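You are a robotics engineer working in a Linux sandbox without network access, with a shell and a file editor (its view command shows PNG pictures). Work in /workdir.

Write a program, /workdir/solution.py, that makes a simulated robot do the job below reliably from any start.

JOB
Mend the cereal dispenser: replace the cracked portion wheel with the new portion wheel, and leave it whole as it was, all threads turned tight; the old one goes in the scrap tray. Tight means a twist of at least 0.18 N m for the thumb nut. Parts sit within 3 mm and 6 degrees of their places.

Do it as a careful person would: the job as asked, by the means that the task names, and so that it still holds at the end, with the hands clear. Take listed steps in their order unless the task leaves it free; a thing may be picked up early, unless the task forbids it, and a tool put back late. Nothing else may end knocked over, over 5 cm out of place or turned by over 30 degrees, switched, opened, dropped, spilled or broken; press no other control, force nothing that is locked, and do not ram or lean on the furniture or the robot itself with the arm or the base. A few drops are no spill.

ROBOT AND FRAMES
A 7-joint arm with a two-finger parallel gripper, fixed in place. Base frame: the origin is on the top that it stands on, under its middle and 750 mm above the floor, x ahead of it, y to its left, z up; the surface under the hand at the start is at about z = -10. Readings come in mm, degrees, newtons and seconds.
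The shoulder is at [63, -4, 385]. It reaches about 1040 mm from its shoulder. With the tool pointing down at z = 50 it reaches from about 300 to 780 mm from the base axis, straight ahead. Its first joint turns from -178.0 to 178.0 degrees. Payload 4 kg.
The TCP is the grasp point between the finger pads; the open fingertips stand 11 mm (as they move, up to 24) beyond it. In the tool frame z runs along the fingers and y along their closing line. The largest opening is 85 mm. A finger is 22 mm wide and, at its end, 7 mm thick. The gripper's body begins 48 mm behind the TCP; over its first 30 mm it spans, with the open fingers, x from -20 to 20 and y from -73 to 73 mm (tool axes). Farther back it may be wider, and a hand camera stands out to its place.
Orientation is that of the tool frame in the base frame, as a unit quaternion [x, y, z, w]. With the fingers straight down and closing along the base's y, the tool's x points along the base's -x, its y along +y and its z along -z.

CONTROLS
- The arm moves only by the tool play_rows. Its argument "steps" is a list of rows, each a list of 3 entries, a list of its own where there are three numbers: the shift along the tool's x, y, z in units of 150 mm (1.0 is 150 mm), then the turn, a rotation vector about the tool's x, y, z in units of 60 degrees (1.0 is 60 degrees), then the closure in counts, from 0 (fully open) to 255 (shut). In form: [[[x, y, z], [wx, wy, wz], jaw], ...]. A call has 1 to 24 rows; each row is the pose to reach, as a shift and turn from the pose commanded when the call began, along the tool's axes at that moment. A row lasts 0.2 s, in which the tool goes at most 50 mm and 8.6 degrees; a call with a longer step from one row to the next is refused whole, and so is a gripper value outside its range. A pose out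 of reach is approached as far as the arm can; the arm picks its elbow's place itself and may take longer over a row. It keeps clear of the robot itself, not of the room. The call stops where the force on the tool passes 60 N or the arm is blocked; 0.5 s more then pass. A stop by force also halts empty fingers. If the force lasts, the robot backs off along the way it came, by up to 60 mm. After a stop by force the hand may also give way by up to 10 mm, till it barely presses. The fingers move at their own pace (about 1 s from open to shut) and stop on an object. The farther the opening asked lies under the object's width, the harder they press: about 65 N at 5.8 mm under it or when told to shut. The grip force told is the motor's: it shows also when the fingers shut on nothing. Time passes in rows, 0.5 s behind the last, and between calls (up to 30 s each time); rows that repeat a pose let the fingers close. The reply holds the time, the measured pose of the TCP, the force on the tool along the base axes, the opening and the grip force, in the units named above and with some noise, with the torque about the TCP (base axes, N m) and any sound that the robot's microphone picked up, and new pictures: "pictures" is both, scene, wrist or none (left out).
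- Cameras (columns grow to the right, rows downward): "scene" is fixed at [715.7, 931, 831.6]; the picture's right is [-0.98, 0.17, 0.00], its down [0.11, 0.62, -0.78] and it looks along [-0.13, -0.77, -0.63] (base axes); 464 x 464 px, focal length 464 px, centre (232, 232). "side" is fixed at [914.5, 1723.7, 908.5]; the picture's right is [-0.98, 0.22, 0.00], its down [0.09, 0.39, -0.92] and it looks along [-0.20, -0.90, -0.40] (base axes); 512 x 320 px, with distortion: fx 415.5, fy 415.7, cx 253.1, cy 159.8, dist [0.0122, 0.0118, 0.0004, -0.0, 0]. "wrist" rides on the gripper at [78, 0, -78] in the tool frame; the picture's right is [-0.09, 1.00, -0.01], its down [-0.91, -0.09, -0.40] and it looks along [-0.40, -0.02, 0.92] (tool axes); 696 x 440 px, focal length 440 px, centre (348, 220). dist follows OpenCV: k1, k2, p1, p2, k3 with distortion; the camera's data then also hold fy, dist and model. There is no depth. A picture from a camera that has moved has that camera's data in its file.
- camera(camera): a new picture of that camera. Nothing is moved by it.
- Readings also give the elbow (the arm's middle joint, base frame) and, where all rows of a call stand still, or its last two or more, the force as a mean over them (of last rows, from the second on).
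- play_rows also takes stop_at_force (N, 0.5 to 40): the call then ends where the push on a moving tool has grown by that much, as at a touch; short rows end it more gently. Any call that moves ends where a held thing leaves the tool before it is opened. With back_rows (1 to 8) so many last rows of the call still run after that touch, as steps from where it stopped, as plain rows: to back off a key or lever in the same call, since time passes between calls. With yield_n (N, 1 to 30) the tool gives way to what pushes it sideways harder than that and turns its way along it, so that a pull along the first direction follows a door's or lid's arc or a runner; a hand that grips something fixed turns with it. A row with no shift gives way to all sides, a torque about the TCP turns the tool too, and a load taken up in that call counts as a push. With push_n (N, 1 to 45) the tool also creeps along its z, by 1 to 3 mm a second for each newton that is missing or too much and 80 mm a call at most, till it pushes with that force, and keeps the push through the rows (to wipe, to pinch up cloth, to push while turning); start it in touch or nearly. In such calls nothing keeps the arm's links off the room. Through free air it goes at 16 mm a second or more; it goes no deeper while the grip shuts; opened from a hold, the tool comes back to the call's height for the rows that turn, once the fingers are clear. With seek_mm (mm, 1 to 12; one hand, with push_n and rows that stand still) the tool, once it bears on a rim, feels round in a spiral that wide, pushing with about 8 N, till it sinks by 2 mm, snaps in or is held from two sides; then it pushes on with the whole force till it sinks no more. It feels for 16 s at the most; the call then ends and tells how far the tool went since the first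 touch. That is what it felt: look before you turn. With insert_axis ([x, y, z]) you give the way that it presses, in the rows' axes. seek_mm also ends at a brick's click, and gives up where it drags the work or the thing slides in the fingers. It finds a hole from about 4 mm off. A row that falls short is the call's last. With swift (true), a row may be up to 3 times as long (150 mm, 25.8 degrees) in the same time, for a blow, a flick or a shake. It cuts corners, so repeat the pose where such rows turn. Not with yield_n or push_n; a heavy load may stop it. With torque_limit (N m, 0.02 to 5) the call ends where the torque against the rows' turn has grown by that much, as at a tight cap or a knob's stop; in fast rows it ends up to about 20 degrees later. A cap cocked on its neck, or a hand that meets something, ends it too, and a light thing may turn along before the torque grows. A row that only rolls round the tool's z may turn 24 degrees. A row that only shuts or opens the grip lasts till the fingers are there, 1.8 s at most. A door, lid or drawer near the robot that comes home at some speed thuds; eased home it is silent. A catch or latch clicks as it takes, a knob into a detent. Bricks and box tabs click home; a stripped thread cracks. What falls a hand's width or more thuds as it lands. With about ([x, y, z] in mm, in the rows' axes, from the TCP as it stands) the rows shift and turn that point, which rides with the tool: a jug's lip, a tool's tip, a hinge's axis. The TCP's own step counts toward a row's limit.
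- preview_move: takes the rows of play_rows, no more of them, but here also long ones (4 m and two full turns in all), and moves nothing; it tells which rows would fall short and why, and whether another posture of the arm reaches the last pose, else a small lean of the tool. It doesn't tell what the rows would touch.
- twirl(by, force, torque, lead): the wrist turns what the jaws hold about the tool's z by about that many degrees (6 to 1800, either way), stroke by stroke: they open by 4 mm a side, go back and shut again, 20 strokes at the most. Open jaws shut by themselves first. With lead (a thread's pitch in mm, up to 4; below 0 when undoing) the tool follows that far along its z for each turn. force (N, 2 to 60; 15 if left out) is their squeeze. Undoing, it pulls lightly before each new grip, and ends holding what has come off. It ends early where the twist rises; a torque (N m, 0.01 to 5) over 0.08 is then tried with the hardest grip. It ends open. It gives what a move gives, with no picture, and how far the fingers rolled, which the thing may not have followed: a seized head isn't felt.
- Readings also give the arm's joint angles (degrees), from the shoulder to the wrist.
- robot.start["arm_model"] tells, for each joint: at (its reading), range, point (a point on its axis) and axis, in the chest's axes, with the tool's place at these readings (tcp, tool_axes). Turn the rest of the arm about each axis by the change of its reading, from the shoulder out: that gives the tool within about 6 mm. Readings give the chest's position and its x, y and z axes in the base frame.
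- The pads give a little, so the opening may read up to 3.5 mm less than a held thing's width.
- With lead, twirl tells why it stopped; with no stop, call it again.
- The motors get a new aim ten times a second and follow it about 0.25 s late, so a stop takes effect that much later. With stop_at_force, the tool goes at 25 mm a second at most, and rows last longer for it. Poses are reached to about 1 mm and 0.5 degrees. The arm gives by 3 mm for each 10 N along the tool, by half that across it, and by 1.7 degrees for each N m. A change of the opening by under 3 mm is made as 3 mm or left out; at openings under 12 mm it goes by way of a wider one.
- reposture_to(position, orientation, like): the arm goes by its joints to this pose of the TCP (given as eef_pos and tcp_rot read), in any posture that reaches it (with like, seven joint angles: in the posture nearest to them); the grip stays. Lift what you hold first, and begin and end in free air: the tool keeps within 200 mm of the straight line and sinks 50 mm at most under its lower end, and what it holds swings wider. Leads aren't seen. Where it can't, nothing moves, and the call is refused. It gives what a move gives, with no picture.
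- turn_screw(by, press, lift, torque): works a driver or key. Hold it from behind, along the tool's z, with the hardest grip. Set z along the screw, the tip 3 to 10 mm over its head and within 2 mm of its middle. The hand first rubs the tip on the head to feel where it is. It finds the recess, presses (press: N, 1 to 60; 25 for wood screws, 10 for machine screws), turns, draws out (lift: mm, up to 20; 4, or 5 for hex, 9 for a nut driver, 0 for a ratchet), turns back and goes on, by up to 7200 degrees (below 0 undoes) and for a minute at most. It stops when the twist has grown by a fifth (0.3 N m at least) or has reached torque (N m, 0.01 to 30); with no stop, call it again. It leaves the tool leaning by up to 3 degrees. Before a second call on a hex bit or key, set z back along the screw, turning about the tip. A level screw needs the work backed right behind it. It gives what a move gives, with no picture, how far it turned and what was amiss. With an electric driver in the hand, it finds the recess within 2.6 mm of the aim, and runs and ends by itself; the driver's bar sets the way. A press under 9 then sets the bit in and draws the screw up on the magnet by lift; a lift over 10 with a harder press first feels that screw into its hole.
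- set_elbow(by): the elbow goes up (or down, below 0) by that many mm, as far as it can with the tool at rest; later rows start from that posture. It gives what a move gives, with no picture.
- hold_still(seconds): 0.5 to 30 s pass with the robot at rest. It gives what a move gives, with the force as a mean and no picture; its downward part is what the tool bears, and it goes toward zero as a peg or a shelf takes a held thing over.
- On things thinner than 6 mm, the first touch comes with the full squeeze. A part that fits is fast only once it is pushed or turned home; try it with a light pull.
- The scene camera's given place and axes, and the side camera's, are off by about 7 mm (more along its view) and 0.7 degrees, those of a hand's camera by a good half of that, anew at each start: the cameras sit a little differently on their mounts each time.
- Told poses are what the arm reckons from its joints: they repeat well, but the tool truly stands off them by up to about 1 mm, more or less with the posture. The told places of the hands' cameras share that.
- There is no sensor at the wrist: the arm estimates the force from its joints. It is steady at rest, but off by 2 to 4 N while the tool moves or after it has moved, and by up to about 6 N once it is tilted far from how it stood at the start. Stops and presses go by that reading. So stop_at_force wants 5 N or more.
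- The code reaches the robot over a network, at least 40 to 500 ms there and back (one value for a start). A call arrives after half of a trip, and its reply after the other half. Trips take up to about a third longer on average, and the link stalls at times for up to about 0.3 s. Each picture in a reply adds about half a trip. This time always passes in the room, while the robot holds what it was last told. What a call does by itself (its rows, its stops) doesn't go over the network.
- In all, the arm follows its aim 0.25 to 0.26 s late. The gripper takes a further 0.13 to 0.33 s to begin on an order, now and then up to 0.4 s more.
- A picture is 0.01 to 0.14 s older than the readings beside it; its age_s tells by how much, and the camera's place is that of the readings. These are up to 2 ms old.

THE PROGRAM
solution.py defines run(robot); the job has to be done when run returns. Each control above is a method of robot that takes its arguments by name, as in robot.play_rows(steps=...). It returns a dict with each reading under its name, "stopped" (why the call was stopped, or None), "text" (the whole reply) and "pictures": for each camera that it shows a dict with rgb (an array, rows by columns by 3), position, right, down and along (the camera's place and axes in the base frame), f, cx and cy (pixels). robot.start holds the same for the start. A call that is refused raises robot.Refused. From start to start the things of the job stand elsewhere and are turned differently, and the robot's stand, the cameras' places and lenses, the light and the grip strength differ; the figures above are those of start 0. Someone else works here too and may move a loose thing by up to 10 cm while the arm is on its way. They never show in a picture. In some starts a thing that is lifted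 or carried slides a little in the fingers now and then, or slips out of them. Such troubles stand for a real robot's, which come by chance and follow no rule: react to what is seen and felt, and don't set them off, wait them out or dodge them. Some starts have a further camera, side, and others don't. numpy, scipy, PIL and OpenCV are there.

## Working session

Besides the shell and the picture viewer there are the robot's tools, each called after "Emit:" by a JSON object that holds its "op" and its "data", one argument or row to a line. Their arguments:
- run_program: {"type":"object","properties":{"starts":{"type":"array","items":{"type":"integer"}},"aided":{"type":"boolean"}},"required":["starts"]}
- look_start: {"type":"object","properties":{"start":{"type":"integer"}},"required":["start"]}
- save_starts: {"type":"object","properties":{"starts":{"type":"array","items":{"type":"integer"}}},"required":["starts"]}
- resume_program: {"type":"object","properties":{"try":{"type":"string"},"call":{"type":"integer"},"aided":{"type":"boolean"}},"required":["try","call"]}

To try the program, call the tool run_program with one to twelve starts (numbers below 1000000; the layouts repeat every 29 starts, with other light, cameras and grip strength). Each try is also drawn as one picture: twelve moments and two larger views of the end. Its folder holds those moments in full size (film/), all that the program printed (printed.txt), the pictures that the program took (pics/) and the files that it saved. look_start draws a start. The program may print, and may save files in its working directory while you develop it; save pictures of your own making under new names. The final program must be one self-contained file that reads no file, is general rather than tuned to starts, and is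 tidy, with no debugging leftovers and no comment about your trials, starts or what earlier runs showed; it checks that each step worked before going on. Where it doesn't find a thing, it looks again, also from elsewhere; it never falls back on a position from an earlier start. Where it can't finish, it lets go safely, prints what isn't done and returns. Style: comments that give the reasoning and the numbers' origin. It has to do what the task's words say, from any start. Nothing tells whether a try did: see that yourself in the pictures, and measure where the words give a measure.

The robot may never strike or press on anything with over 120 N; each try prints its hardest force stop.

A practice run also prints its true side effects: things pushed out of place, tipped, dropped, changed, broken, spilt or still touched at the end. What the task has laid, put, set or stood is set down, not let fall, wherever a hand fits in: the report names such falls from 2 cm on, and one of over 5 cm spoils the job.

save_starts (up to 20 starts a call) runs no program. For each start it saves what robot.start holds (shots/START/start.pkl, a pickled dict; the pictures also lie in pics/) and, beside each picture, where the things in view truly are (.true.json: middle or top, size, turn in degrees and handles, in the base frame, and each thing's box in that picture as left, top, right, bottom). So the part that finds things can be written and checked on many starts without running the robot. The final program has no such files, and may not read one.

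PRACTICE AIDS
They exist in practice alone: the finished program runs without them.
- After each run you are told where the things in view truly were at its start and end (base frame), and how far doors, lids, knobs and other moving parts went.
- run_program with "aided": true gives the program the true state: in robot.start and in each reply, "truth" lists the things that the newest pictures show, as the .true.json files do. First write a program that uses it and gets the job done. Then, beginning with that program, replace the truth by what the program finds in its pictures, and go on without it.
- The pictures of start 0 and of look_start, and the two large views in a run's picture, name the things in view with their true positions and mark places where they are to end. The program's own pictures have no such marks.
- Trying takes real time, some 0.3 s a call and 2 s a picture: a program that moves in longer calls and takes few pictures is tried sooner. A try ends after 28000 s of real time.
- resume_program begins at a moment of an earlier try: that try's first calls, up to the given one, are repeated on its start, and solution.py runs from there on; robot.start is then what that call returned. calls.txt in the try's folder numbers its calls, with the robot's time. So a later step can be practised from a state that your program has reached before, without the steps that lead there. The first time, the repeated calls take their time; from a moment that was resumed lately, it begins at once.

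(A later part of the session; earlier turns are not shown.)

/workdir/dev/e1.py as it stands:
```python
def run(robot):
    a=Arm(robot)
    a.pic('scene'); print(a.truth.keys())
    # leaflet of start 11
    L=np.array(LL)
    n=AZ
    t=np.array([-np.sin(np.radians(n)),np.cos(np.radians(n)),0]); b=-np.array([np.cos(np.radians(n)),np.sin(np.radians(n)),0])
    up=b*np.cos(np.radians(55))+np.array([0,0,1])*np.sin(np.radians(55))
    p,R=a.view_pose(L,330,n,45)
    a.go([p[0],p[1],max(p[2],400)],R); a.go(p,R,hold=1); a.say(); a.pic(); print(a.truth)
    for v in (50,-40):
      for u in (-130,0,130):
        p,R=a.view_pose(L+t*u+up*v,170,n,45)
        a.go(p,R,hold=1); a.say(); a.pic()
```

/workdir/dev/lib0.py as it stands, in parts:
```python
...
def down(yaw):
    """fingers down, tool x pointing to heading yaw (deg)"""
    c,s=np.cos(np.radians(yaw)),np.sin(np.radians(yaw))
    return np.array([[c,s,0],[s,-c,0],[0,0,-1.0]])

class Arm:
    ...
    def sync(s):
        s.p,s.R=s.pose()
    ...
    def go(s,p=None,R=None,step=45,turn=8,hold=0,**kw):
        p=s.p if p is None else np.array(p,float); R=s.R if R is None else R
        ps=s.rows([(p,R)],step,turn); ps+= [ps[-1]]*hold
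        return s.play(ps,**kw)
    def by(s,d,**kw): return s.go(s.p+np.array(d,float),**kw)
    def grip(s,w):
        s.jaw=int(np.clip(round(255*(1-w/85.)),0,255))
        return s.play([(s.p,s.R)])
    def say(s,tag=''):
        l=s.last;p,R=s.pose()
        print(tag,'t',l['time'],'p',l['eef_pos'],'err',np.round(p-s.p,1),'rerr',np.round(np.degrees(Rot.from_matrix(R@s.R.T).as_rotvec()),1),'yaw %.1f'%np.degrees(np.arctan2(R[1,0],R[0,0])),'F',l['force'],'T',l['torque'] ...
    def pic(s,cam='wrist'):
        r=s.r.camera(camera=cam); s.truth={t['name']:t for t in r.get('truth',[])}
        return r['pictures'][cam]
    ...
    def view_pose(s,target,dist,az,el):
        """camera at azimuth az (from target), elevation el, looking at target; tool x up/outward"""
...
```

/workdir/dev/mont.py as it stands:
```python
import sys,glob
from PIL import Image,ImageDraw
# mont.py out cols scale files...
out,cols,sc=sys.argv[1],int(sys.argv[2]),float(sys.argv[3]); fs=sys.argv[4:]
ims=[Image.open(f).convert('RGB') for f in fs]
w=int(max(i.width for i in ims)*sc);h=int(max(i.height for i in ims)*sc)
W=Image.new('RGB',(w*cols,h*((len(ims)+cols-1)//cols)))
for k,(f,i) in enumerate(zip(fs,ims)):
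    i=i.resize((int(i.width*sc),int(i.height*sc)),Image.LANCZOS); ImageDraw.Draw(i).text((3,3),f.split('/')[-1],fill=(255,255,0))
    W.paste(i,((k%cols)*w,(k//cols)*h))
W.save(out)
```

View /workdir/v/m.png

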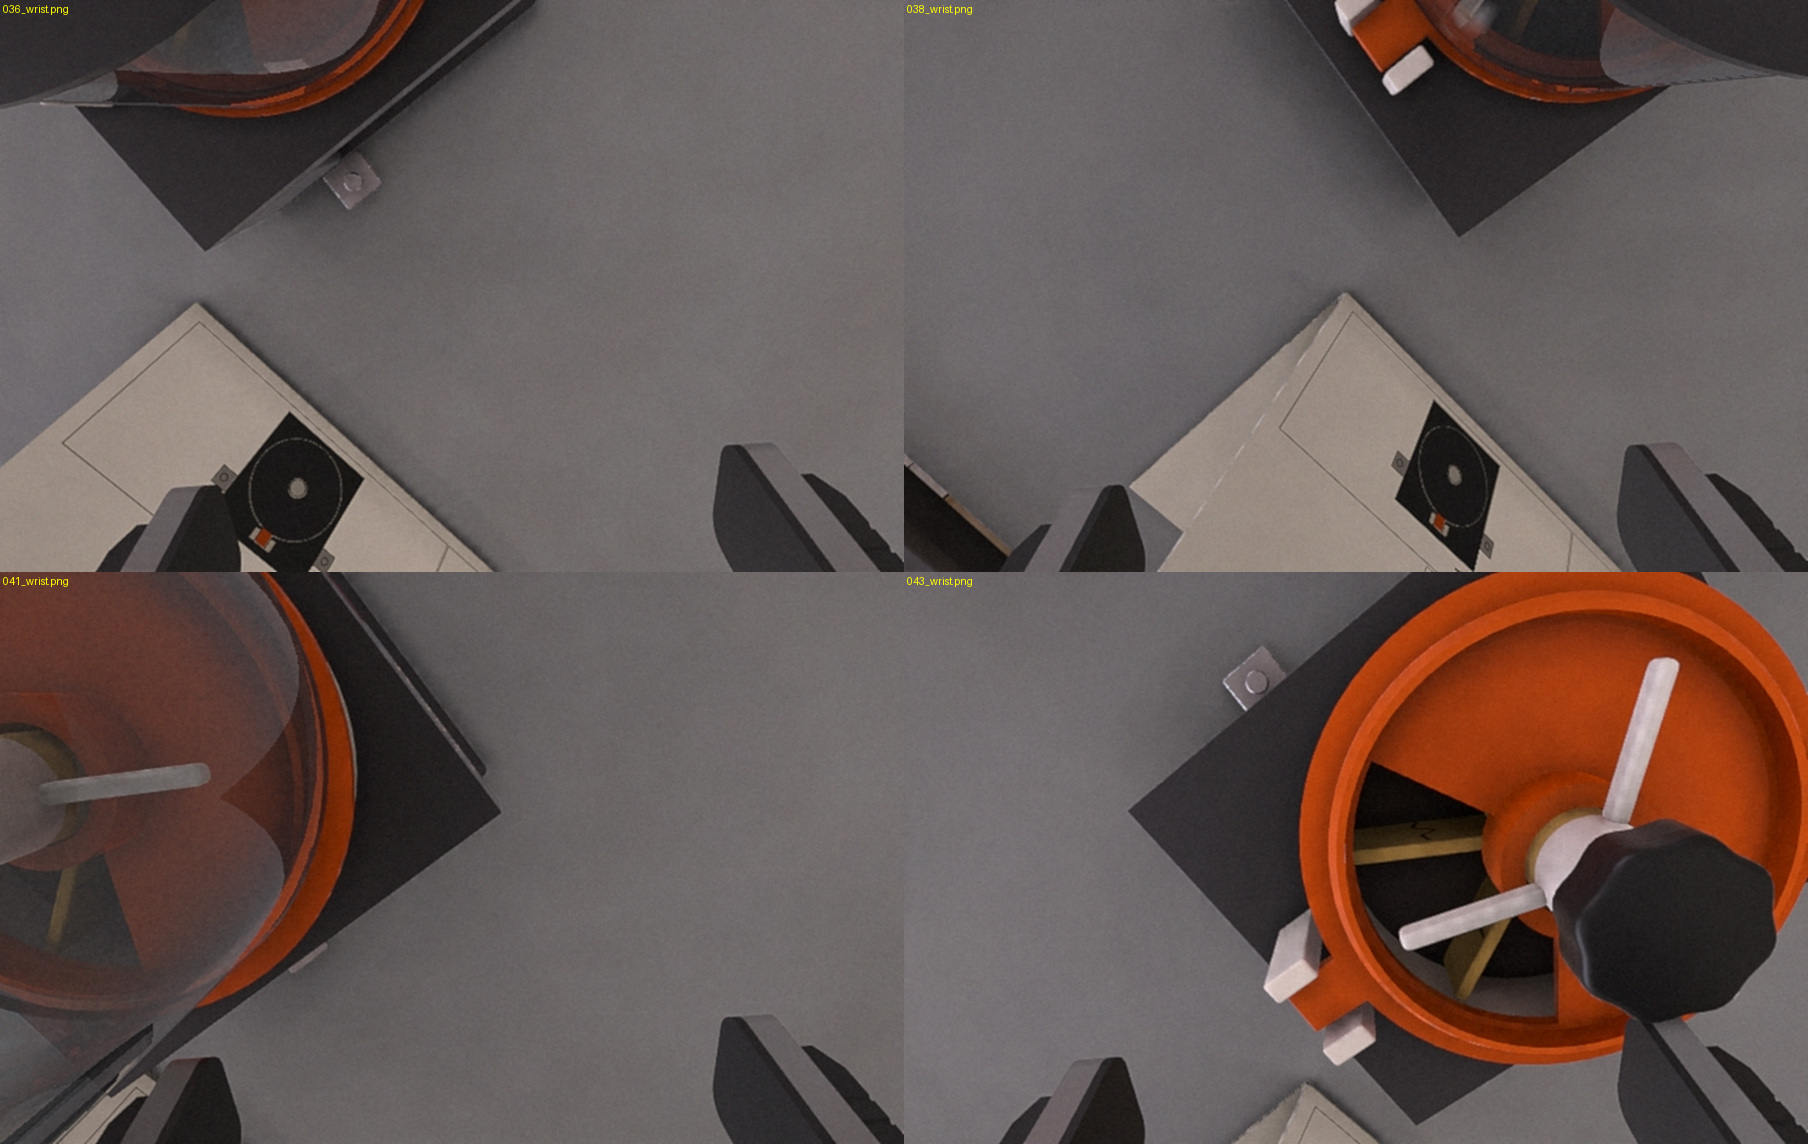

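```bash
cd /workdir && sed -i 's/np.array(LL)/np.array([896,150,110.])/; s/n=AZ/n=133/; s/for u in (-130,0,130)/for u in (-110,0,120)/; s/a.view_pose(L+t\*u+up\*v,170,n,45)/a.view_pose(L+t*u+up*v,170,n+10,42)/; s/p,R=a.view_pose(L,330,n,45)/p,R=a.view_pose(L,330,n+5,42)/' dev/e1.py && cat dev/lib0.py dev/e1.py > solution.py
```

```text
(no output)
```

Emit:
{"op": "run_program", "data": {
  "starts": [0],
  "aided": true
}}

```text
start 0: the program crashed; ended at 4 s after 2 calls; force stops 0; side effects: none; picture: runs/004_start0/film.png
truly, at the start (base frame, mm): portion wheel middle [403.0, 82.0, 15.0], turned 101.0 degrees; baffle plate middle [559.0, 138.0, 109.0], turned -143.0 degrees; cereal stirrer middle [547.0, 139.0, 133.0], turned -143.0 degrees; cereal hopper middle [555.0, 144.0, 155.0], turned -143.0 degrees; hopper lid middle [555.0, 144.0, 215.0], turned -143.0 degrees; thumb nut middle [555.0, 144.0, 150.0], turned -143.0 degrees; cracked portion wheel middle [555.0, 144.0, 99.0], turned -143.0 degrees; scrap top [311.0, -68.0, -5.0], turned -161.0 degrees
truly, at the end (base frame, mm): portion wheel middle [403.0, 82.0, 15.0], turned 101.0 degrees; baffle plate middle [559.0, 138.0, 109.0], turned -143.0 degrees; cereal stirrer middle [547.0, 139.0, 133.0], turned -143.0 degrees; cereal hopper middle [555.0, 144.0, 155.0], turned -143.0 degrees; hopper lid middle [555.0, 144.0, 215.0], turned -143.0 degrees; thumb nut middle [555.0, 144.0, 150.0], turned -143.0 degrees; cracked portion wheel middle [555.0, 144.0, 99.0], turned -143.0 degrees; scrap top [311.0, -68.0, -5.0], turned -161.0 degrees; leaflet middle [915.0, 140.0, 114.0], turned -137.0 degrees
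dict_keys(['portion wheel', 'baffle plate', 'cereal stirrer', 'cereal hopper', 'hopper lid', 'thumb nut', 'cracked portion wheel', 'scrap'])
SHORT t 3.5 p [734.5, 254.2, 398.5] err [-56.    9.2  -1.5] rerr [1.6 3.4 6.2] yaw 144.5 F [-1.7, -0.4, 0.7] T [0.05, -0.31, 0.16] w 85.2 g 0.1 stop None ['out of reach, approached as far as the arm can: row 8 (row 8: joint 4 at its end (1 is at the shoulder); short by 15.0 mm and 2.0 degrees)', "joints allow a turn about the tool's z of: [290.0, -50.0]"]
Traceback (most recent call last):
  File "solution.py", line 73, in run
    a.go([p[0],p[1],max(p[2],400)],R); a.go(p,R,hold=1); a.say(); a.pic(); print(a.truth)
    ~~~~^^^^^^^^^^^^^^^^^^^^^^^^^^^^^
  File "solution.py", line 42, in go
    return s.play(ps,**kw)
           ~~~~~~^^^^^^^^^
  File "solution.py", line 37, in play
    if 'push_n' not in kw and 'yield_n' not in kw: raise SystemError('short')
                                                   ^^^^^^^^^^^^^^^^^^^^^^^^^^
SystemError: short
```

```bash
cd /workdir && sed -i 's/a.go(\[p\[0\],p\[1\],max(p\[2\],400)\],R);/a.go([650,320,330],R); p=p+[-30,10,-10];/' dev/e1.py && sed -i 's/for u in (-110,0,120)/for u in (120,0,-90)/; s/for v in (50,-40)/for v in (40,-40)/; s/^        a.go(p,R,hold=1); a.say(); a.pic()/        try: a.go(p,R,hold=1)\n        except SystemError: pass\n        a.pic()/' dev/e1.py && cat dev/lib0.py dev/e1.py > solution.py
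```

```text
(no output)
```

Emit:
{"op": "run_program", "data": {
  "starts": [0],
  "aided": true
}}

```text
start 0: the program ran to its end; ended at 18 s after 16 calls; force stops 0; side effects: none; picture: runs/005_start0/film.png
truly, at the start (base frame, mm): portion wheel middle [403.0, 82.0, 15.0], turned 101.0 degrees; baffle plate middle [559.0, 138.0, 109.0], turned -143.0 degrees; cereal stirrer middle [547.0, 139.0, 133.0], turned -143.0 degrees; cereal hopper middle [555.0, 144.0, 155.0], turned -143.0 degrees; hopper lid middle [555.0, 144.0, 215.0], turned -143.0 degrees; thumb nut middle [555.0, 144.0, 150.0], turned -143.0 degrees; cracked portion wheel middle [555.0, 144.0, 99.0], turned -143.0 degrees; scrap top [311.0, -68.0, -5.0], turned -161.0 degrees
truly, at the end (base frame, mm): portion wheel middle [403.0, 82.0, 15.0], turned 101.0 degrees; baffle plate middle [559.0, 138.0, 109.0], turned -143.0 degrees; cereal stirrer middle [547.0, 139.0, 133.0], turned -143.0 degrees; cereal hopper middle [555.0, 144.0, 155.0], turned -143.0 degrees; hopper lid middle [555.0, 144.0, 215.0], turned -143.0 degrees; thumb nut middle [555.0, 144.0, 150.0], turned -143.0 degrees; cracked portion wheel middle [555.0, 144.0, 99.0], turned -143.0 degrees; scrap top [311.0, -68.0, -5.0], turned -161.0 degrees; leaflet middle [915.0, 140.0, 114.0], turned -137.0 degrees
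t the tool's z of: [290.0, -70.0]"]
{'portion wheel': {'name': 'portion wheel', 'centre': [403.0, 82.0, 15.0], 'size': [101.0, 90.0, 49.0], 'yaw': 101.0, 'tilt': 0, 'foot_top_z': [-10.0, 39.0]}, 'baffle plate': {'name': 'baffle plate', 'centre': [559.0, 138.0, 109.0], 'size': [126.0, 142.0, 19.0], 'yaw': -143.0, 'tilt': 0, 'foot_top_z': [99.0, 118.0]}, 'cereal stirrer': {'name': 'cereal stirrer', 'centre': [547.0, 139.0, 133.0], 'size': [64.0, 73.0, 19.0], 'yaw': -143.0, 'tilt': 0, 'foot_top_z': [124.0, 142.0]}, 'cereal hopper': {'name': 'cereal hopper', 'centre': [555.0, 144.0, 155.0], 'size': [120.0, 120.0, 103.0], 'yaw': -143.0, 'tilt': 0, 'foot_top_z': [103.0, 206.0]}, 'hopper lid': {'name': 'hopper lid', 'centre': [555.0, 144.0, 215.0], 'size': [124.0, 124.0, 32.0], 'yaw': -143.0, 'tilt': 0, 'foot_top_z': [199.0, 231.0]}, 'thumb nut': {'name': 'thumb nut', 'centre': [555.0, 144.0, 150.0], 'size': [31.0, 31.0, 15.0], 'yaw': -143.0, 'tilt': 0, 'foot_top_z': [143.0, 158.0]}, 'cracked portion wheel': {'name': 'cracked portion wheel', 'centre': [555.0, 144.0, 99.0], 'size': [101.0, 90.0, 49.0], 'yaw': -143.0, 'tilt': 0, 'foot_top_z': [75.0, 124.0]}, 'scrap': {'name': 'scrap', 'top': [311.0, -68.0, -5.0], 'size': [151.0, 151.0], 'yaw': -161.0}, 'leaflet': {'name': 'leaflet', 'centre': [915.0, 140.0, 114.0], 'size': [393.0, 180.0, 248.0], 'yaw': -137.0, 'tilt': 0, 'foot_top_z': [-10.0, 239.0]}}
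SHORT t 8.5 p [862.5, 119.2, 217.8] err [-30.8 -27.9  -0.1] rerr [ 0.2 -0.3 -0.1] yaw 142.8 F [-2.4, 3.3, 0.1] T [-0.33, -0.34, 0.08] w 85.2 g 0.1 stop None ['out of reach, approached as far as the arm can: row 3 (row 3: joint 4 at its end (1 is at the shoulder); short by 41.0 mm and 0.0 degrees)', "joints allow a turn about the tool's z of: [300.0, -40.0]"]
SHORT t 10.3 p [863.2, 121.4, 217.7] err [-95.9 -87.   -0.2] rerr [ 0.2 -0.4 -0. ] yaw 142.8 F [-0.6, -0.1, 0.5] T [0.06, 0.07, 0.23] w 85.2 g 0.1 stop None ['out of reach, approached as far as the arm can: row 1 (row 1: joint 4 at its end (1 is at the shoulder); short by 42.0 mm and 0.0 degrees)', "joints allow a turn about the tool's z of: [300.0, -40.0]"]
SHORT t 17.1 p [854.4, 173.9, 151.6] err [-73.4 -68.1  -0.8] rerr [-0.3 -0.5  0.2] yaw 143.2 F [-0.6, -0.2, 0.8] T [0.16, -0.03, 0.22] w 85.2 g 0.0 stop None ['out of reach, approached as far as the arm can: row 1 (row 1: joint 4 at its end (1 is at the shoulder); short by 43.0 mm and 0.0 degrees)', "joints allow a turn about the tool's z of: [290.0, -50.0]"]
```

```bash
cd /workdir && python3 dev/mont.py v/m.png 2 1.35 $(ls runs/005_start0/pics/*wrist.png | sed -n '2,4p;6,8p') && python3 -c "
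from PIL import Image
Image.open('v/m.png').rotate(180).save('v/m.png')"
```

```text
(no output)
```

View /workdir/v/m.png

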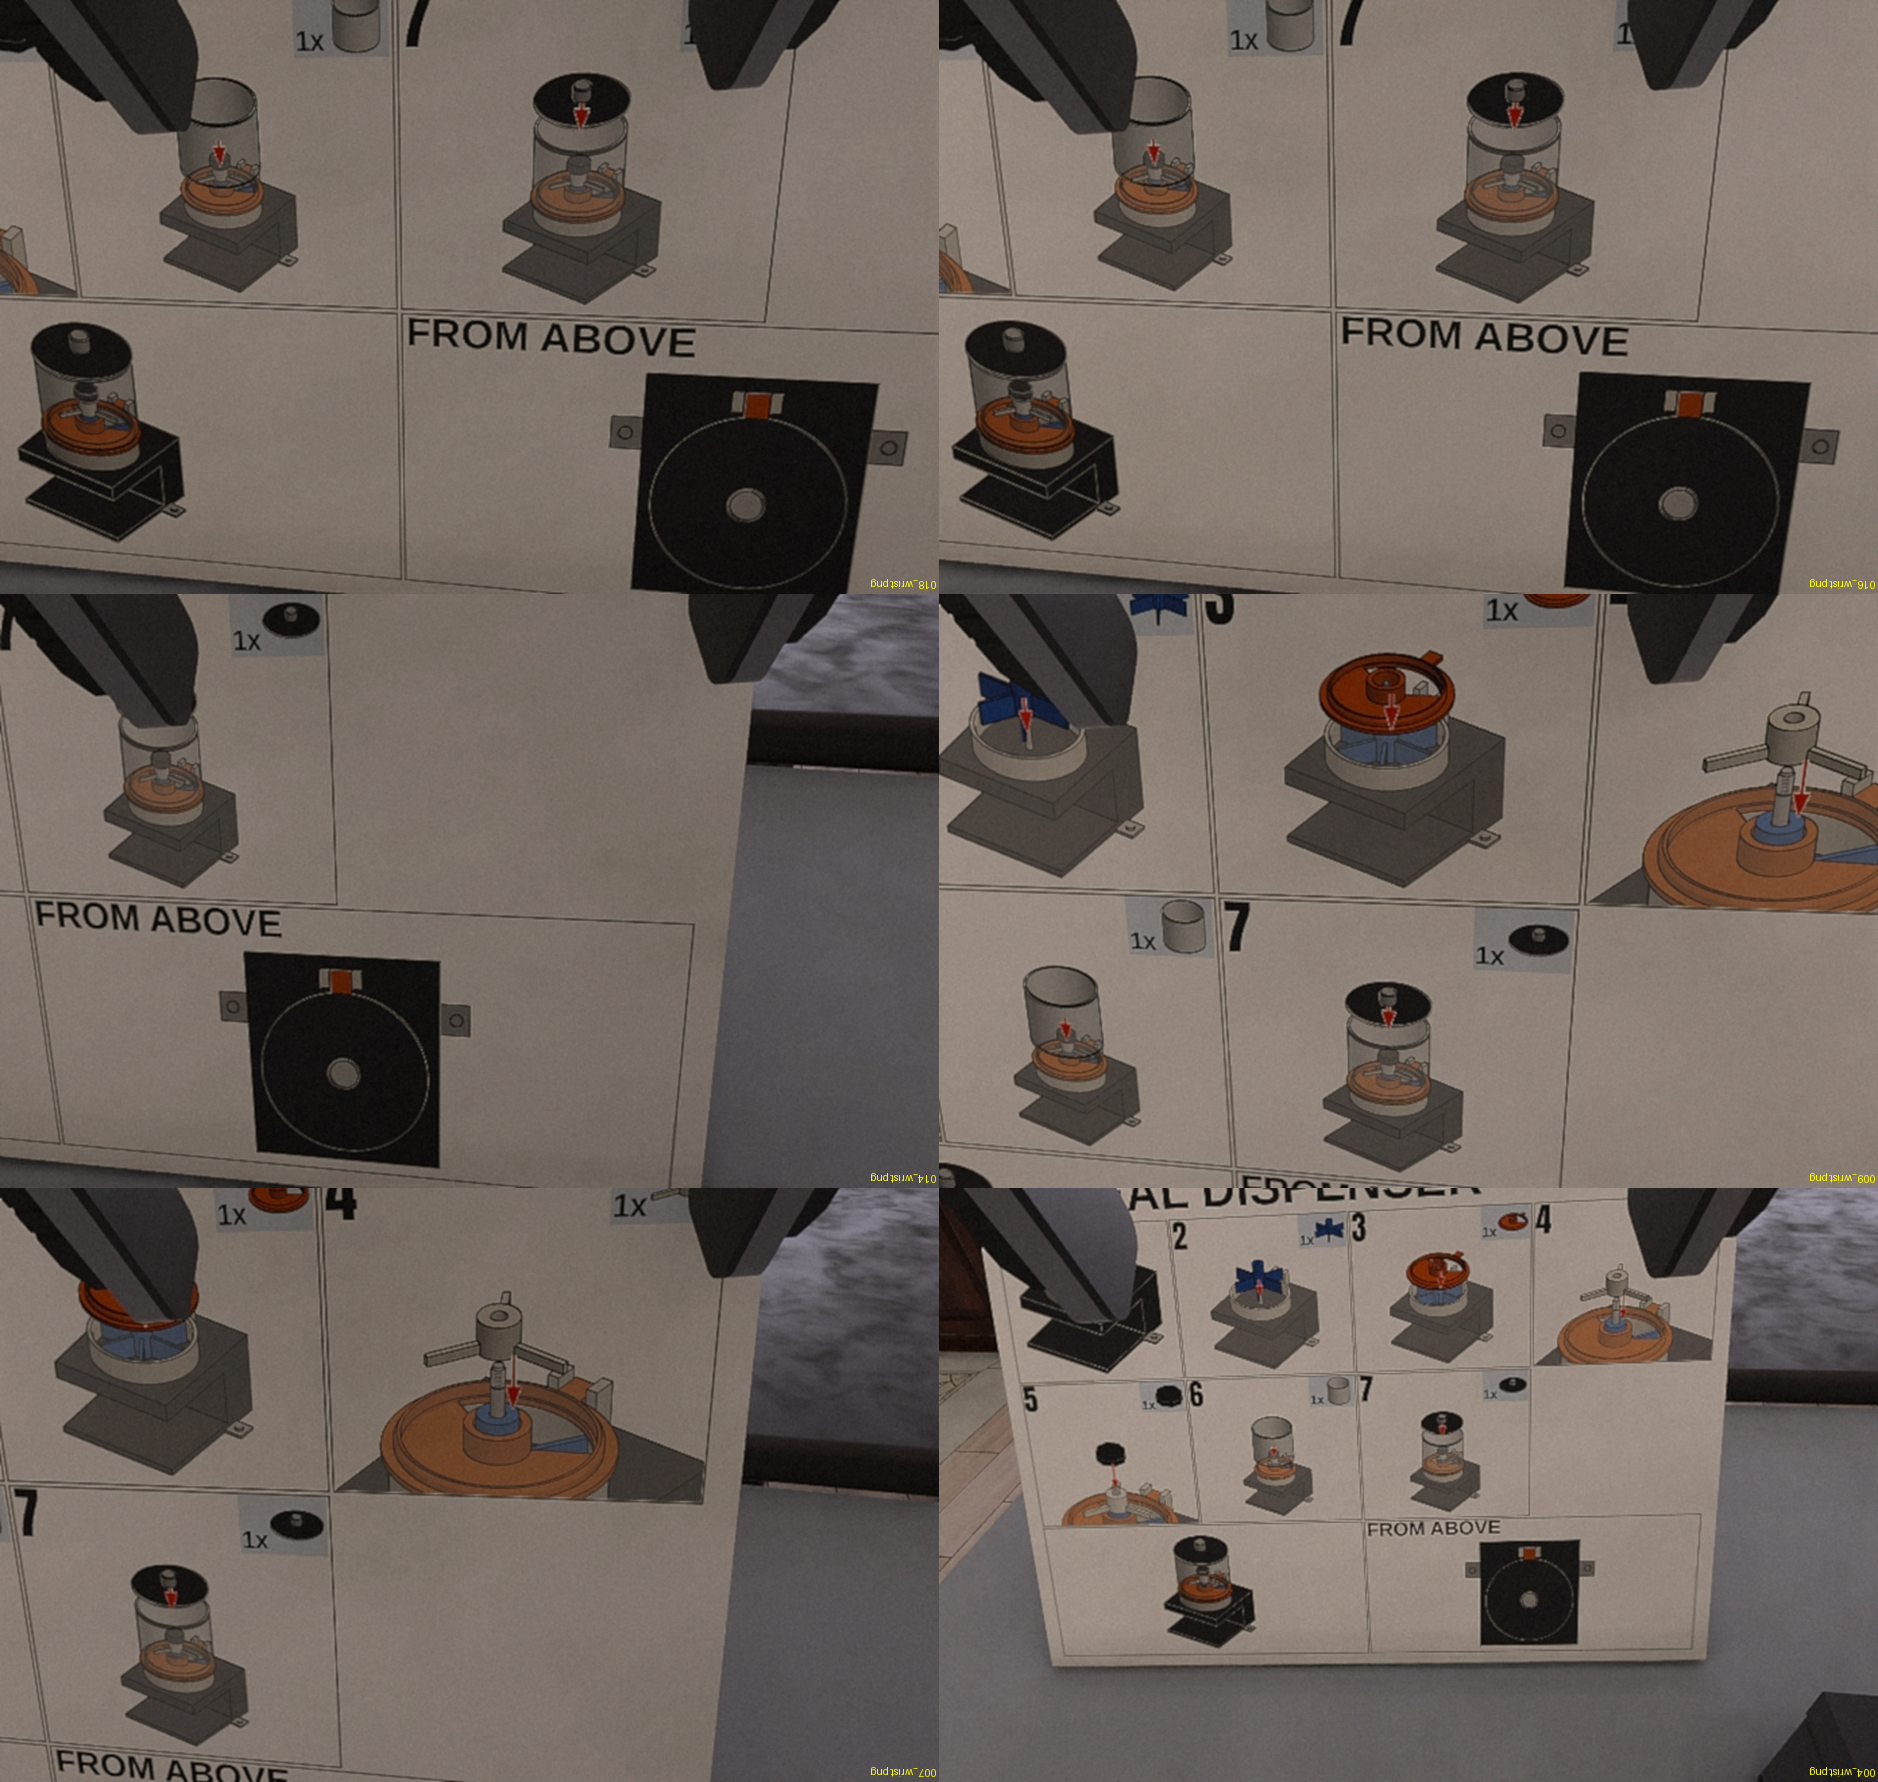

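```bash
cd /workdir && cat > dev/e2.py <<'E'
D=np.array([555,144.]); ZT=-10
def at(xy,z): return np.array([xy[0],xy[1],z],float)
def views(a,z,lst,safe):
    for az,el,d in lst:
        p,R=a.view_pose(at(D,z),d,az,el)
        if a.p[2]<safe: a.go(at(a.p,safe))
        a.go(at(p,max(p[2],safe)),R); a.go(p,R,hold=1); a.pic()
def putdown(a,xy,z,w,safe):
    a.go(at(xy,a.p[2])); a.go(at(xy,z+8),hold=2); a.say('above'); a.go(at(xy,z-4),step=2,stop_at_force=6); a.say('down')
    a.grip(w); a.say('open'); a.go(at(xy,z+60),hold=1); a.pic(); a.go(at(xy,safe))
def run(robot):
    a=Arm(robot)
    views(a,215,((135,66,200),(80,50,220),(20,66,200),(-40,80,220),(-100,66,200)),280)
    print(a.last['joint angles'])
    R=down(10)
    a.go(at(D,280),R); a.grip(50); print(a.last['joint angles']);a.go(at(D,231+24-14),hold=1); a.say('at lid'); a.pic(); a.grip(0); a.say('grip lid'); a.pic()
    a.by([0,0,25],step=5); a.say('lift'); a.pic()
    putdown(a,(620,380),241-209,50,280)
    views(a,180,((80,50,260),(-40,70,240)),260)
    G=D+R[:2,1]*58.5
    a.go(at(G,260),R); a.grip(30); a.go(at(G,206+24-25),hold=1); a.say('at hopper'); a.pic(); a.grip(0); a.say('grip'); a.pic()
    a.by([0,0,15],step=3); a.say('lift'); a.by([0,0,55],step=15); a.say('lift'); a.pic(); print(a.truth.get('cereal hopper'))
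    putdown(a,np.array([470,330])+R[:2,1]*58.5,205-113,30,260)
    a.grip(85)
    views(a,120,((100,60,220),(10,45,200),(10,85,220),(-60,60,200)),220)
    a.go(at(D,220),R); a.grip(50); a.go(at(D,158+24-12),hold=1); a.say('at nut'); a.pic()
    a.last=robot.twirl(by=-360,force=40,lead=-1.5); a.say('twirl'); a.sync(); a.pic(); print(a.truth.get('thumb nut'))
E
cat dev/lib0.py dev/e2.py > solution.py
```

```text
(no output)
```

Emit:
{"op": "run_program", "data": {
  "starts": [0],
  "aided": true
}}

```text
start 0: the program ran to its end; ended at 135 s after 72 calls; force stops 0; side effects: none; picture: runs/006_start0/film.png
truly, at the start (base frame, mm): portion wheel middle [403.0, 82.0, 15.0], turned 101.0 degrees; baffle plate middle [559.0, 138.0, 109.0], turned -143.0 degrees; cereal stirrer middle [547.0, 139.0, 133.0], turned -143.0 degrees; cereal hopper middle [555.0, 144.0, 155.0], turned -143.0 degrees; hopper lid middle [555.0, 144.0, 215.0], turned -143.0 degrees; thumb nut middle [555.0, 144.0, 150.0], turned -143.0 degrees; cracked portion wheel middle [555.0, 144.0, 99.0], turned -143.0 degrees; scrap top [311.0, -68.0, -5.0], turned -161.0 degrees
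truly, at the end (base frame, mm): portion wheel middle [403.0, 82.0, 15.0], turned 101.0 degrees; baffle plate middle [559.0, 137.0, 109.0], turned -142.0 degrees; cereal stirrer middle [547.0, 138.0, 133.0], turned -143.0 degrees; cereal hopper middle [470.0, 328.0, 42.0], turned -142.0 degrees; hopper lid middle [620.0, 379.0, 6.0], turned -143.0 degrees; thumb nut middle [555.0, 144.0, 151.0], turned -143.0 degrees; cracked portion wheel middle [554.0, 144.0, 99.0], turned -143.0 degrees; scrap top [311.0, -68.0, -5.0], turned -161.0 degrees; scrap tray middle [311.0, -68.0, 7.0], turned -161.0 degrees; leaflet middle [915.0, 140.0, 114.0], turned -137.0 degrees
26, -0.09] w 30.0 g 0.1 stop None ["joints allow a turn about the tool's z of: [230.0, -220.0]"]
grip t 57.4 p [564.2, 85.9, 204.3] err [-1.  -0.5 -0.7] rerr [ 0.4 -0.1  0.1] yaw 10.1 F [1.4, 1.8, 0.8] T [0.0, 0.27, -0.14] w 4.8 g 62.1 stop None ['mean force: [1.29, 1.66, 0.97]', "joints allow a turn about the tool's z of: [230.0, -220.0]"]
lift t 59.4 p [564.6, 86.0, 219.7] err [-0.6 -0.4 -0.3] rerr [ 0.1 -0.2  0.1] yaw 10.1 F [0.0, 1.6, -2.9] T [-0.33, 0.06, 0.12] w 4.8 g 61.2 stop None ["joints allow a turn about the tool's z of: [230.0, -220.0]"]
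lift t 60.8 p [564.2, 85.4, 275.1] err [-1.  -1.   0.1] rerr [ 0.1 -0.2  0.1] yaw 10.1 F [-0.7, 0.5, -0.7] T [-0.06, -0.14, 0.0] w 4.8 g 62.1 stop None ["joints allow a turn about the tool's z of: [220.0, -220.0]"]
{'name': 'cereal hopper', 'centre': [554.0, 142.0, 225.0], 'size': [120.0, 120.0, 103.0], 'yaw': -142.0, 'tilt': 0, 'foot_top_z': [173.0, 277.0]}
above t 64.7 p [480.0, 271.1, 99.6] err [-0.2 -1.3 -0.4] rerr [ 0.1 -0.1  0.1] yaw 10.1 F [-0.1, 0.4, -1.0] T [-0.21, 0.1, 0.07] w 4.8 g 61.8 stop None ['mean force: [-0.23, 0.72, -1.54]', "joints allow a turn about the tool's z of: [200.0, -250.0]"]
down t 66.7 p [480.0, 271.3, 91.9] err [0. 0. 0.] rerr [0. 0. 0.] yaw 10.1 F [0.5, 1.0, 1.4] T [-0.24, 0.09, 0.07] w 4.8 g 61.8 stop stopped in row 6: the force on the tool changed by as much as was asked; the commanded pose now lies on the row's line, as far along as the tool got ["joints allow a turn about the tool's z of: [200.0, -250.0]", "stopped in row 6: the force on the tool changed by as much as was asked; the commanded pose now lies on the row's line, as far along as the tool got"]
open t 68.1 p [480.0, 271.4, 91.9] err [0.  0.1 0. ] rerr [0. 0. 0.] yaw 10.1 F [0.7, 1.2, 1.1] T [-0.19, 0.07, 0.08] w 30.0 g 0.1 stop None ['mean force: [0.61, 1.17, 1.23]', "joints allow a turn about the tool's z of: [200.0, -250.0]"]
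at nut t 95.6 p [554.3, 144.3, 170.0] err [-0.7  0.3  0. ] rerr [-0.   0.   0.1] yaw 10.1 F [-1.9, 0.0, 0.6] T [-0.1, -0.08, 0.05] w 50.0 g 0.1 stop None ["joints allow a turn about the tool's z of: [220.0, -230.0]"]
twirl t 134.4 p [554.3, 145.2, 172.0] err [-0.7  1.2  2. ] rerr [ -0.4   0.5 179.6] yaw -170.4 F [-0.6, -0.6, -0.5] T [-0.09, 0.06, -0.03] w 44.4 g 0.1 stop None ['mean force: [-0.63, -0.68, -0.46]', 'fingers rolled: -360.0', 'strokes: 4']
{'name': 'thumb nut', 'centre': [555.0, 144.0, 151.0], 'size': [31.0, 31.0, 15.0], 'yaw': -143.0, 'tilt': 0, 'foot_top_z': [144.0, 159.0]}
```

```bash
cd /workdir; cat runs/006*/printed.txt | sed 's/, "joints allow[^]]*\]"//; s/\["joints allow[^]]*\]"\]//'
```

```text
[48.7, 41.9, 62.1, 81.1, -37.5, 78.9, -85.7]
[35.8, 36.6, 33.4, 83.9, -20.9, 66.0, 11.1]
at lid t 25.6 p [555.0, 143.0, 241.1] err [ 0.  -1.   0.1] rerr [-0.1  0.2 -0. ] yaw 10.0 F [-1.5, 1.6, 0.6] T [-0.19, -0.12, -0.04] w 50.4 g 0.0 stop None 
grip lid t 27.9 p [554.9, 143.5, 241.3] err [-0.1 -0.5  0.3] rerr [-0.1  0.1 -0. ] yaw 10.0 F [-1.1, 1.4, 0.2] T [-0.15, 0.02, 0.03] w 24.4 g 64.3 stop None ['mean force: [-1.32, 1.6, 0.46]']
lift t 29.9 p [555.4, 144.0, 266.1] err [0.4 0.  0.1] rerr [-0.1  0.2  0.1] yaw 10.1 F [0.0, -0.1, -2.2] T [0.06, 0.07, -0.02] w 24.4 g 64.5 stop None 
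above t 34.4 p [619.5, 379.5, 39.7] err [-0.5 -0.5 -0.3] rerr [-0.1  0.2 -0. ] yaw 10.0 F [-0.4, -0.1, -2.9] T [0.1, -0.17, -0.04] w 24.4 g 65.1 stop None ['mean force: [-0.27, 0.47, -2.33]']
down t 36.3 p [620.1, 379.8, 32.9] err [0. 0. 0.] rerr [0. 0. 0.] yaw 10.0 F [-0.3, -0.3, 1.6] T [0.0, 0.16, 0.04] w 24.4 g 64.6 stop stopped in row 6: the force on the tool changed by as much as was asked; the commanded pose now lies on the row's line, as far along as the tool got ["joints allow a turn about the tool's z of: [170.0, -210.0]", "stopped in row 6: the force on the tool changed by as much as was asked; the commanded pose now lies on the row's line, as far along as the tool got"]
open t 38.0 p [620.0, 379.8, 32.8] err [-0.1  0.  -0.1] rerr [0. 0. 0.] yaw 10.0 F [-0.4, -0.2, -0.3] T [-0.01, 0.14, 0.04] w 50.0 g 0.0 stop None ['mean force: [-0.29, -0.08, -0.08]']
at hopper t 55.2 p [564.2, 85.6, 204.0] err [-1.  -0.8 -1. ] rerr [ 0.2 -0.1  0.1] yaw 10.1 F [1.2, 1.3, 1.2] T [-0.1, 0.26, -0.09] w 30.0 g 0.1 stop None 
grip t 57.4 p [564.2, 85.9, 204.3] err [-1.  -0.5 -0.7] rerr [ 0.4 -0.1  0.1] yaw 10.1 F [1.4, 1.8, 0.8] T [0.0, 0.27, -0.14] w 4.8 g 62.1 stop None ['mean force: [1.29, 1.66, 0.97]']
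lift t 59.4 p [564.6, 86.0, 219.7] err [-0.6 -0.4 -0.3] rerr [ 0.1 -0.2  0.1] yaw 10.1 F [0.0, 1.6, -2.9] T [-0.33, 0.06, 0.12] w 4.8 g 61.2 stop None 
lift t 60.8 p [564.2, 85.4, 275.1] err [-1.  -1.   0.1] rerr [ 0.1 -0.2  0.1] yaw 10.1 F [-0.7, 0.5, -0.7] T [-0.06, -0.14, 0.0] w 4.8 g 62.1 stop None 
{'name': 'cereal hopper', 'centre': [554.0, 142.0, 225.0], 'size': [120.0, 120.0, 103.0], 'yaw': -142.0, 'tilt': 0, 'foot_top_z': [173.0, 277.0]}
above t 64.7 p [480.0, 271.1, 99.6] err [-0.2 -1.3 -0.4] rerr [ 0.1 -0.1  0.1] yaw 10.1 F [-0.1, 0.4, -1.0] T [-0.21, 0.1, 0.07] w 4.8 g 61.8 stop None ['mean force: [-0.23, 0.72, -1.54]']
down t 66.7 p [480.0, 271.3, 91.9] err [0. 0. 0.] rerr [0. 0. 0.] yaw 10.1 F [0.5, 1.0, 1.4] T [-0.24, 0.09, 0.07] w 4.8 g 61.8 stop stopped in row 6: the force on the tool changed by as much as was asked; the commanded pose now lies on the row's line, as far along as the tool got ["joints allow a turn about the tool's z of: [200.0, -250.0]", "stopped in row 6: the force on the tool changed by as much as was asked; the commanded pose now lies on the row's line, as far along as the tool got"]
open t 68.1 p [480.0, 271.4, 91.9] err [0.  0.1 0. ] rerr [0. 0. 0.] yaw 10.1 F [0.7, 1.2, 1.1] T [-0.19, 0.07, 0.08] w 30.0 g 0.1 stop None ['mean force: [0.61, 1.17, 1.23]']
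at nut t 95.6 p [554.3, 144.3, 170.0] err [-0.7  0.3  0. ] rerr [-0.   0.   0.1] yaw 10.1 F [-1.9, 0.0, 0.6] T [-0.1, -0.08, 0.05] w 50.0 g 0.1 stop None 
twirl t 134.4 p [554.3, 145.2, 172.0] err [-0.7  1.2  2. ] rerr [ -0.4   0.5 179.6] yaw -170.4 F [-0.6, -0.6, -0.5] T [-0.09, 0.06, -0.03] w 44.4 g 0.1 stop None ['mean force: [-0.63, -0.68, -0.46]', 'fingers rolled: -360.0', 'strokes: 4']
{'name': 'thumb nut', 'centre': [555.0, 144.0, 151.0], 'size': [31.0, 31.0, 15.0], 'yaw': -143.0, 'tilt': 0, 'foot_top_z': [144.0, 159.0]}
```

```bash
cd /workdir && sed -i "s/'chest position','chest axes')\])/'chest position','chest axes',\"joints allow a turn about the tool's z of\") and not x.startswith('stopped')])/" dev/lib0.py; ls runs/006_start0/pics/*wrist.png | wc -l; python3 dev/mont.py v/m.png 3 0.9 $(ls runs/006_start0/pics/*wrist.png | sed -n '7,8p;10,12p;14,23p')
```

```text
22
```

View /workdir/v/m.png

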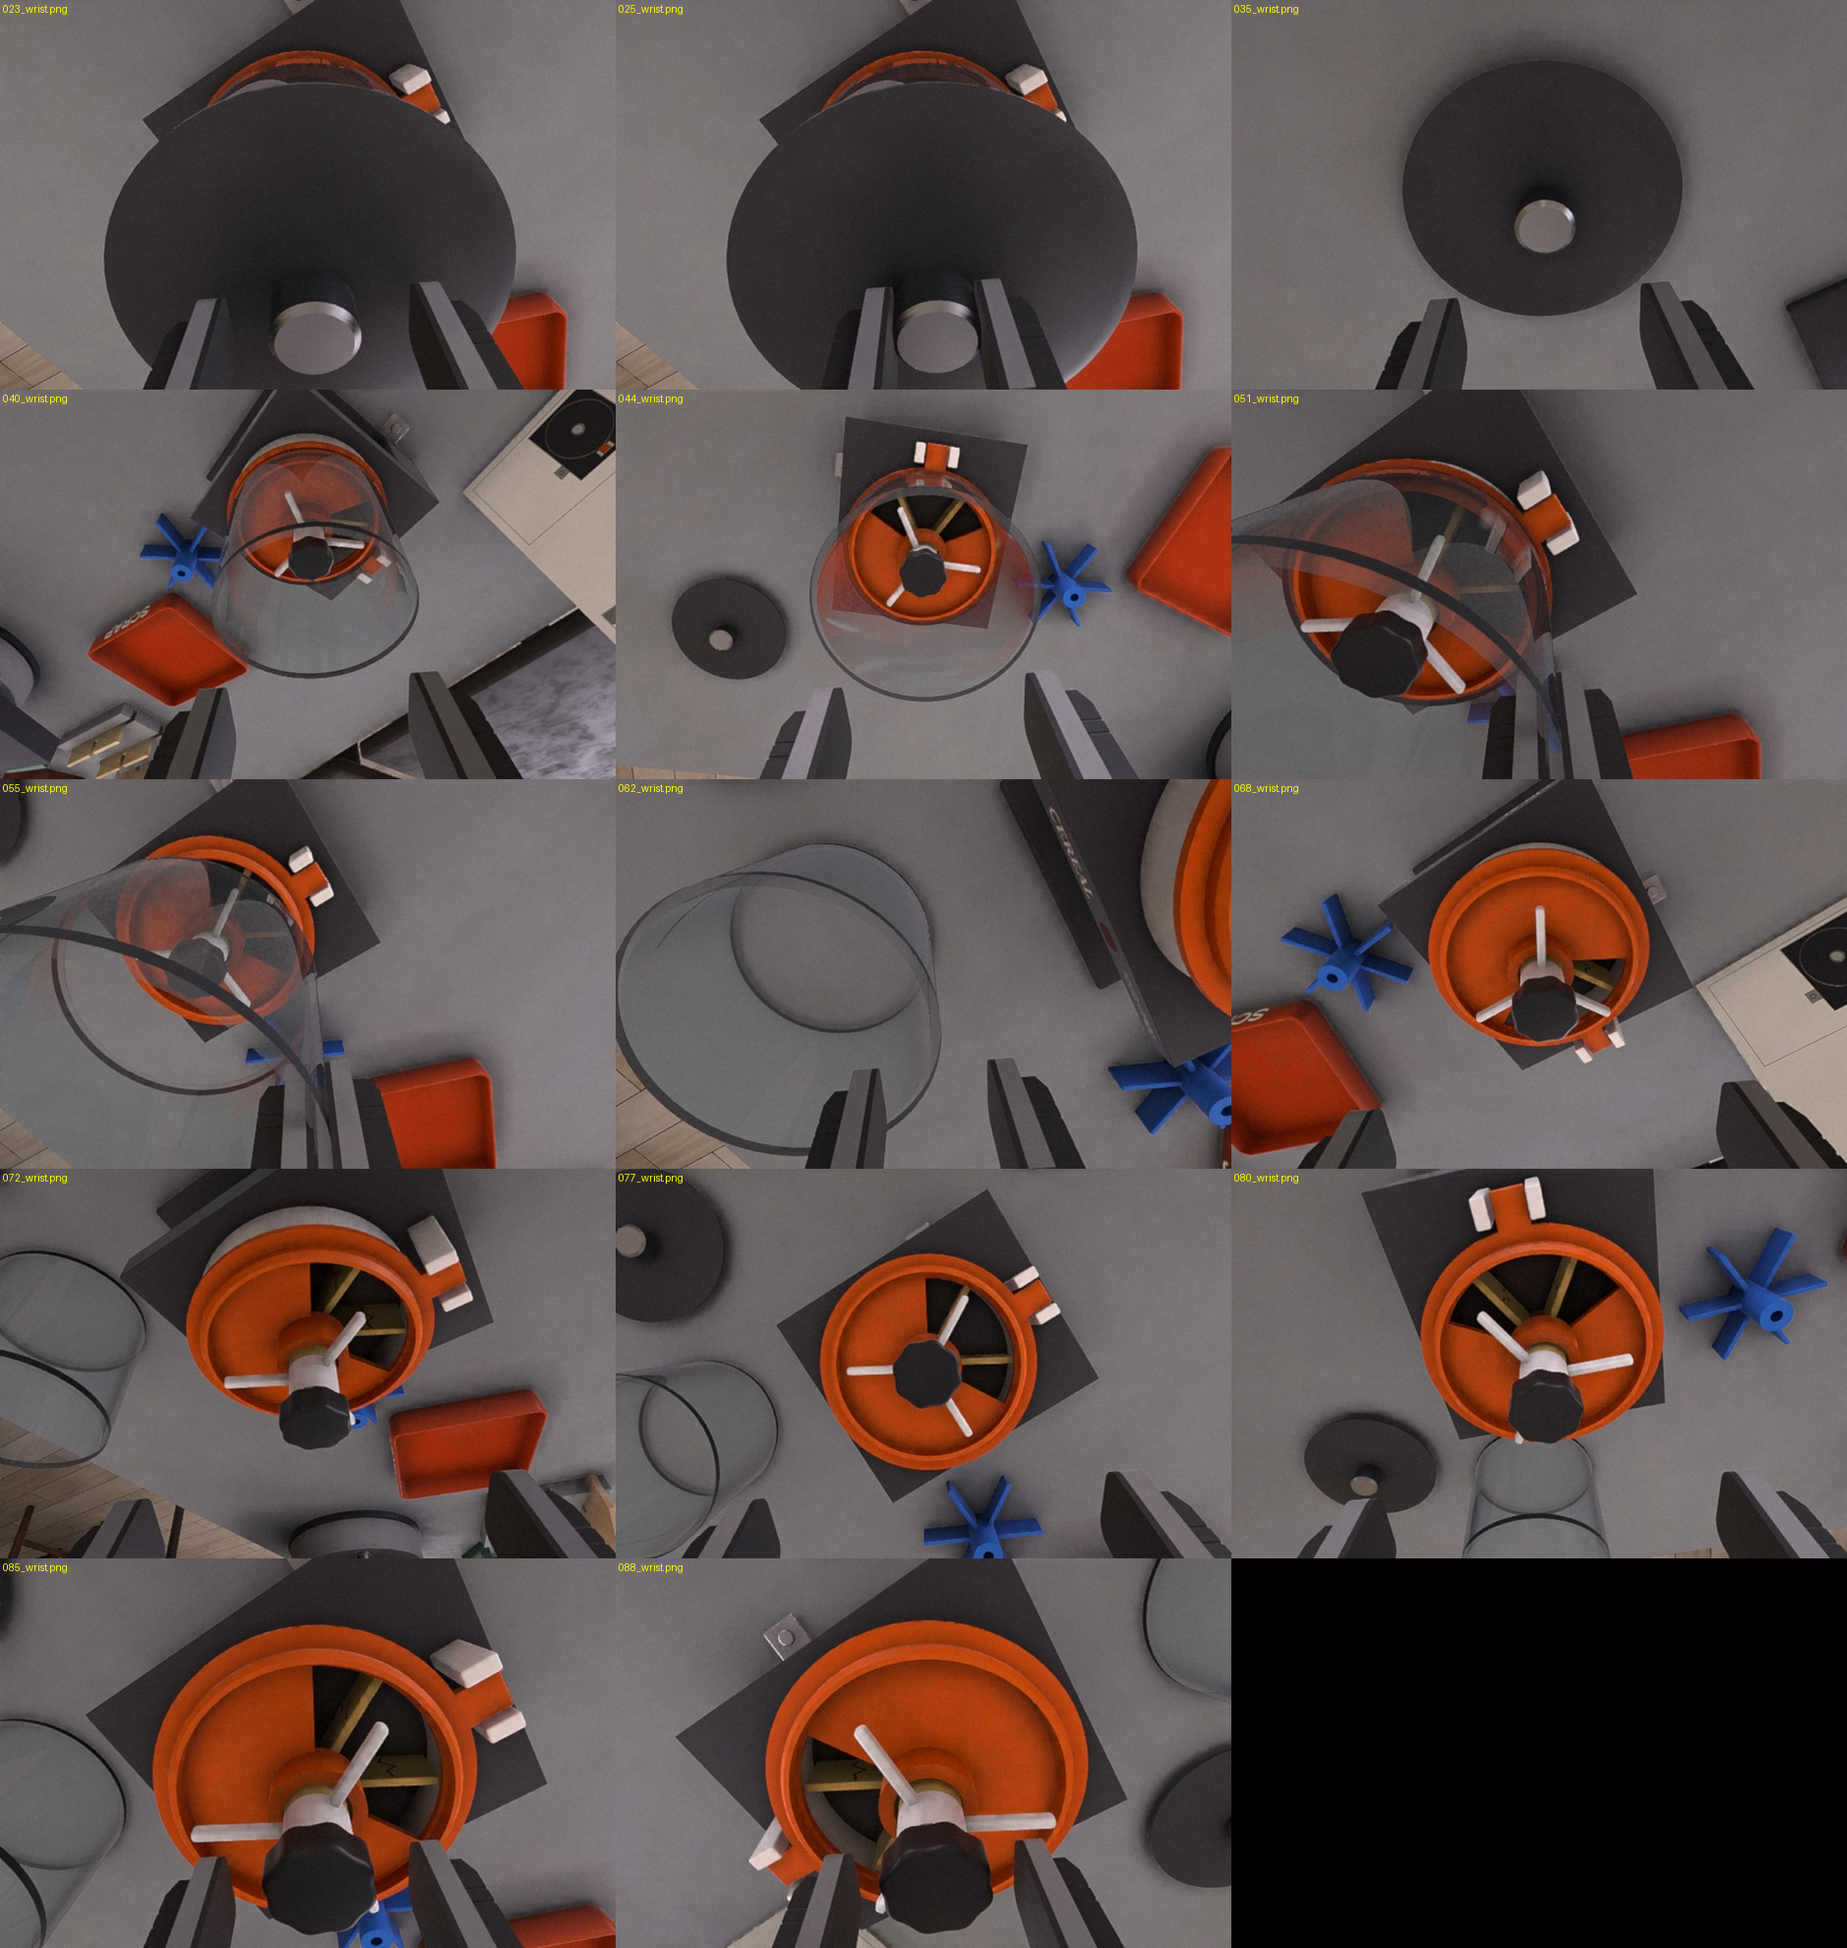

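```bash
cd /workdir && sed -n '1,/^def run/p' dev/e2.py | head -n -1 > dev/ecom.py && cat > dev/e3.py <<'E'
def run(robot):
    a=Arm(robot,jaw=120); print(a.last['joint angles'])
    for i in range(8):
        a.last=robot.twirl(by=-360,force=25,lead=-1.5); a.sync(); a.say('twirl');  print(a.last['joint angles']); a.pic(); print(a.truth.get('thumb nut'))
        if a.last['grasp_force']>3: break
E
cat dev/lib0.py dev/ecom.py dev/e3.py > solution.py
```

```text
(no output)
```

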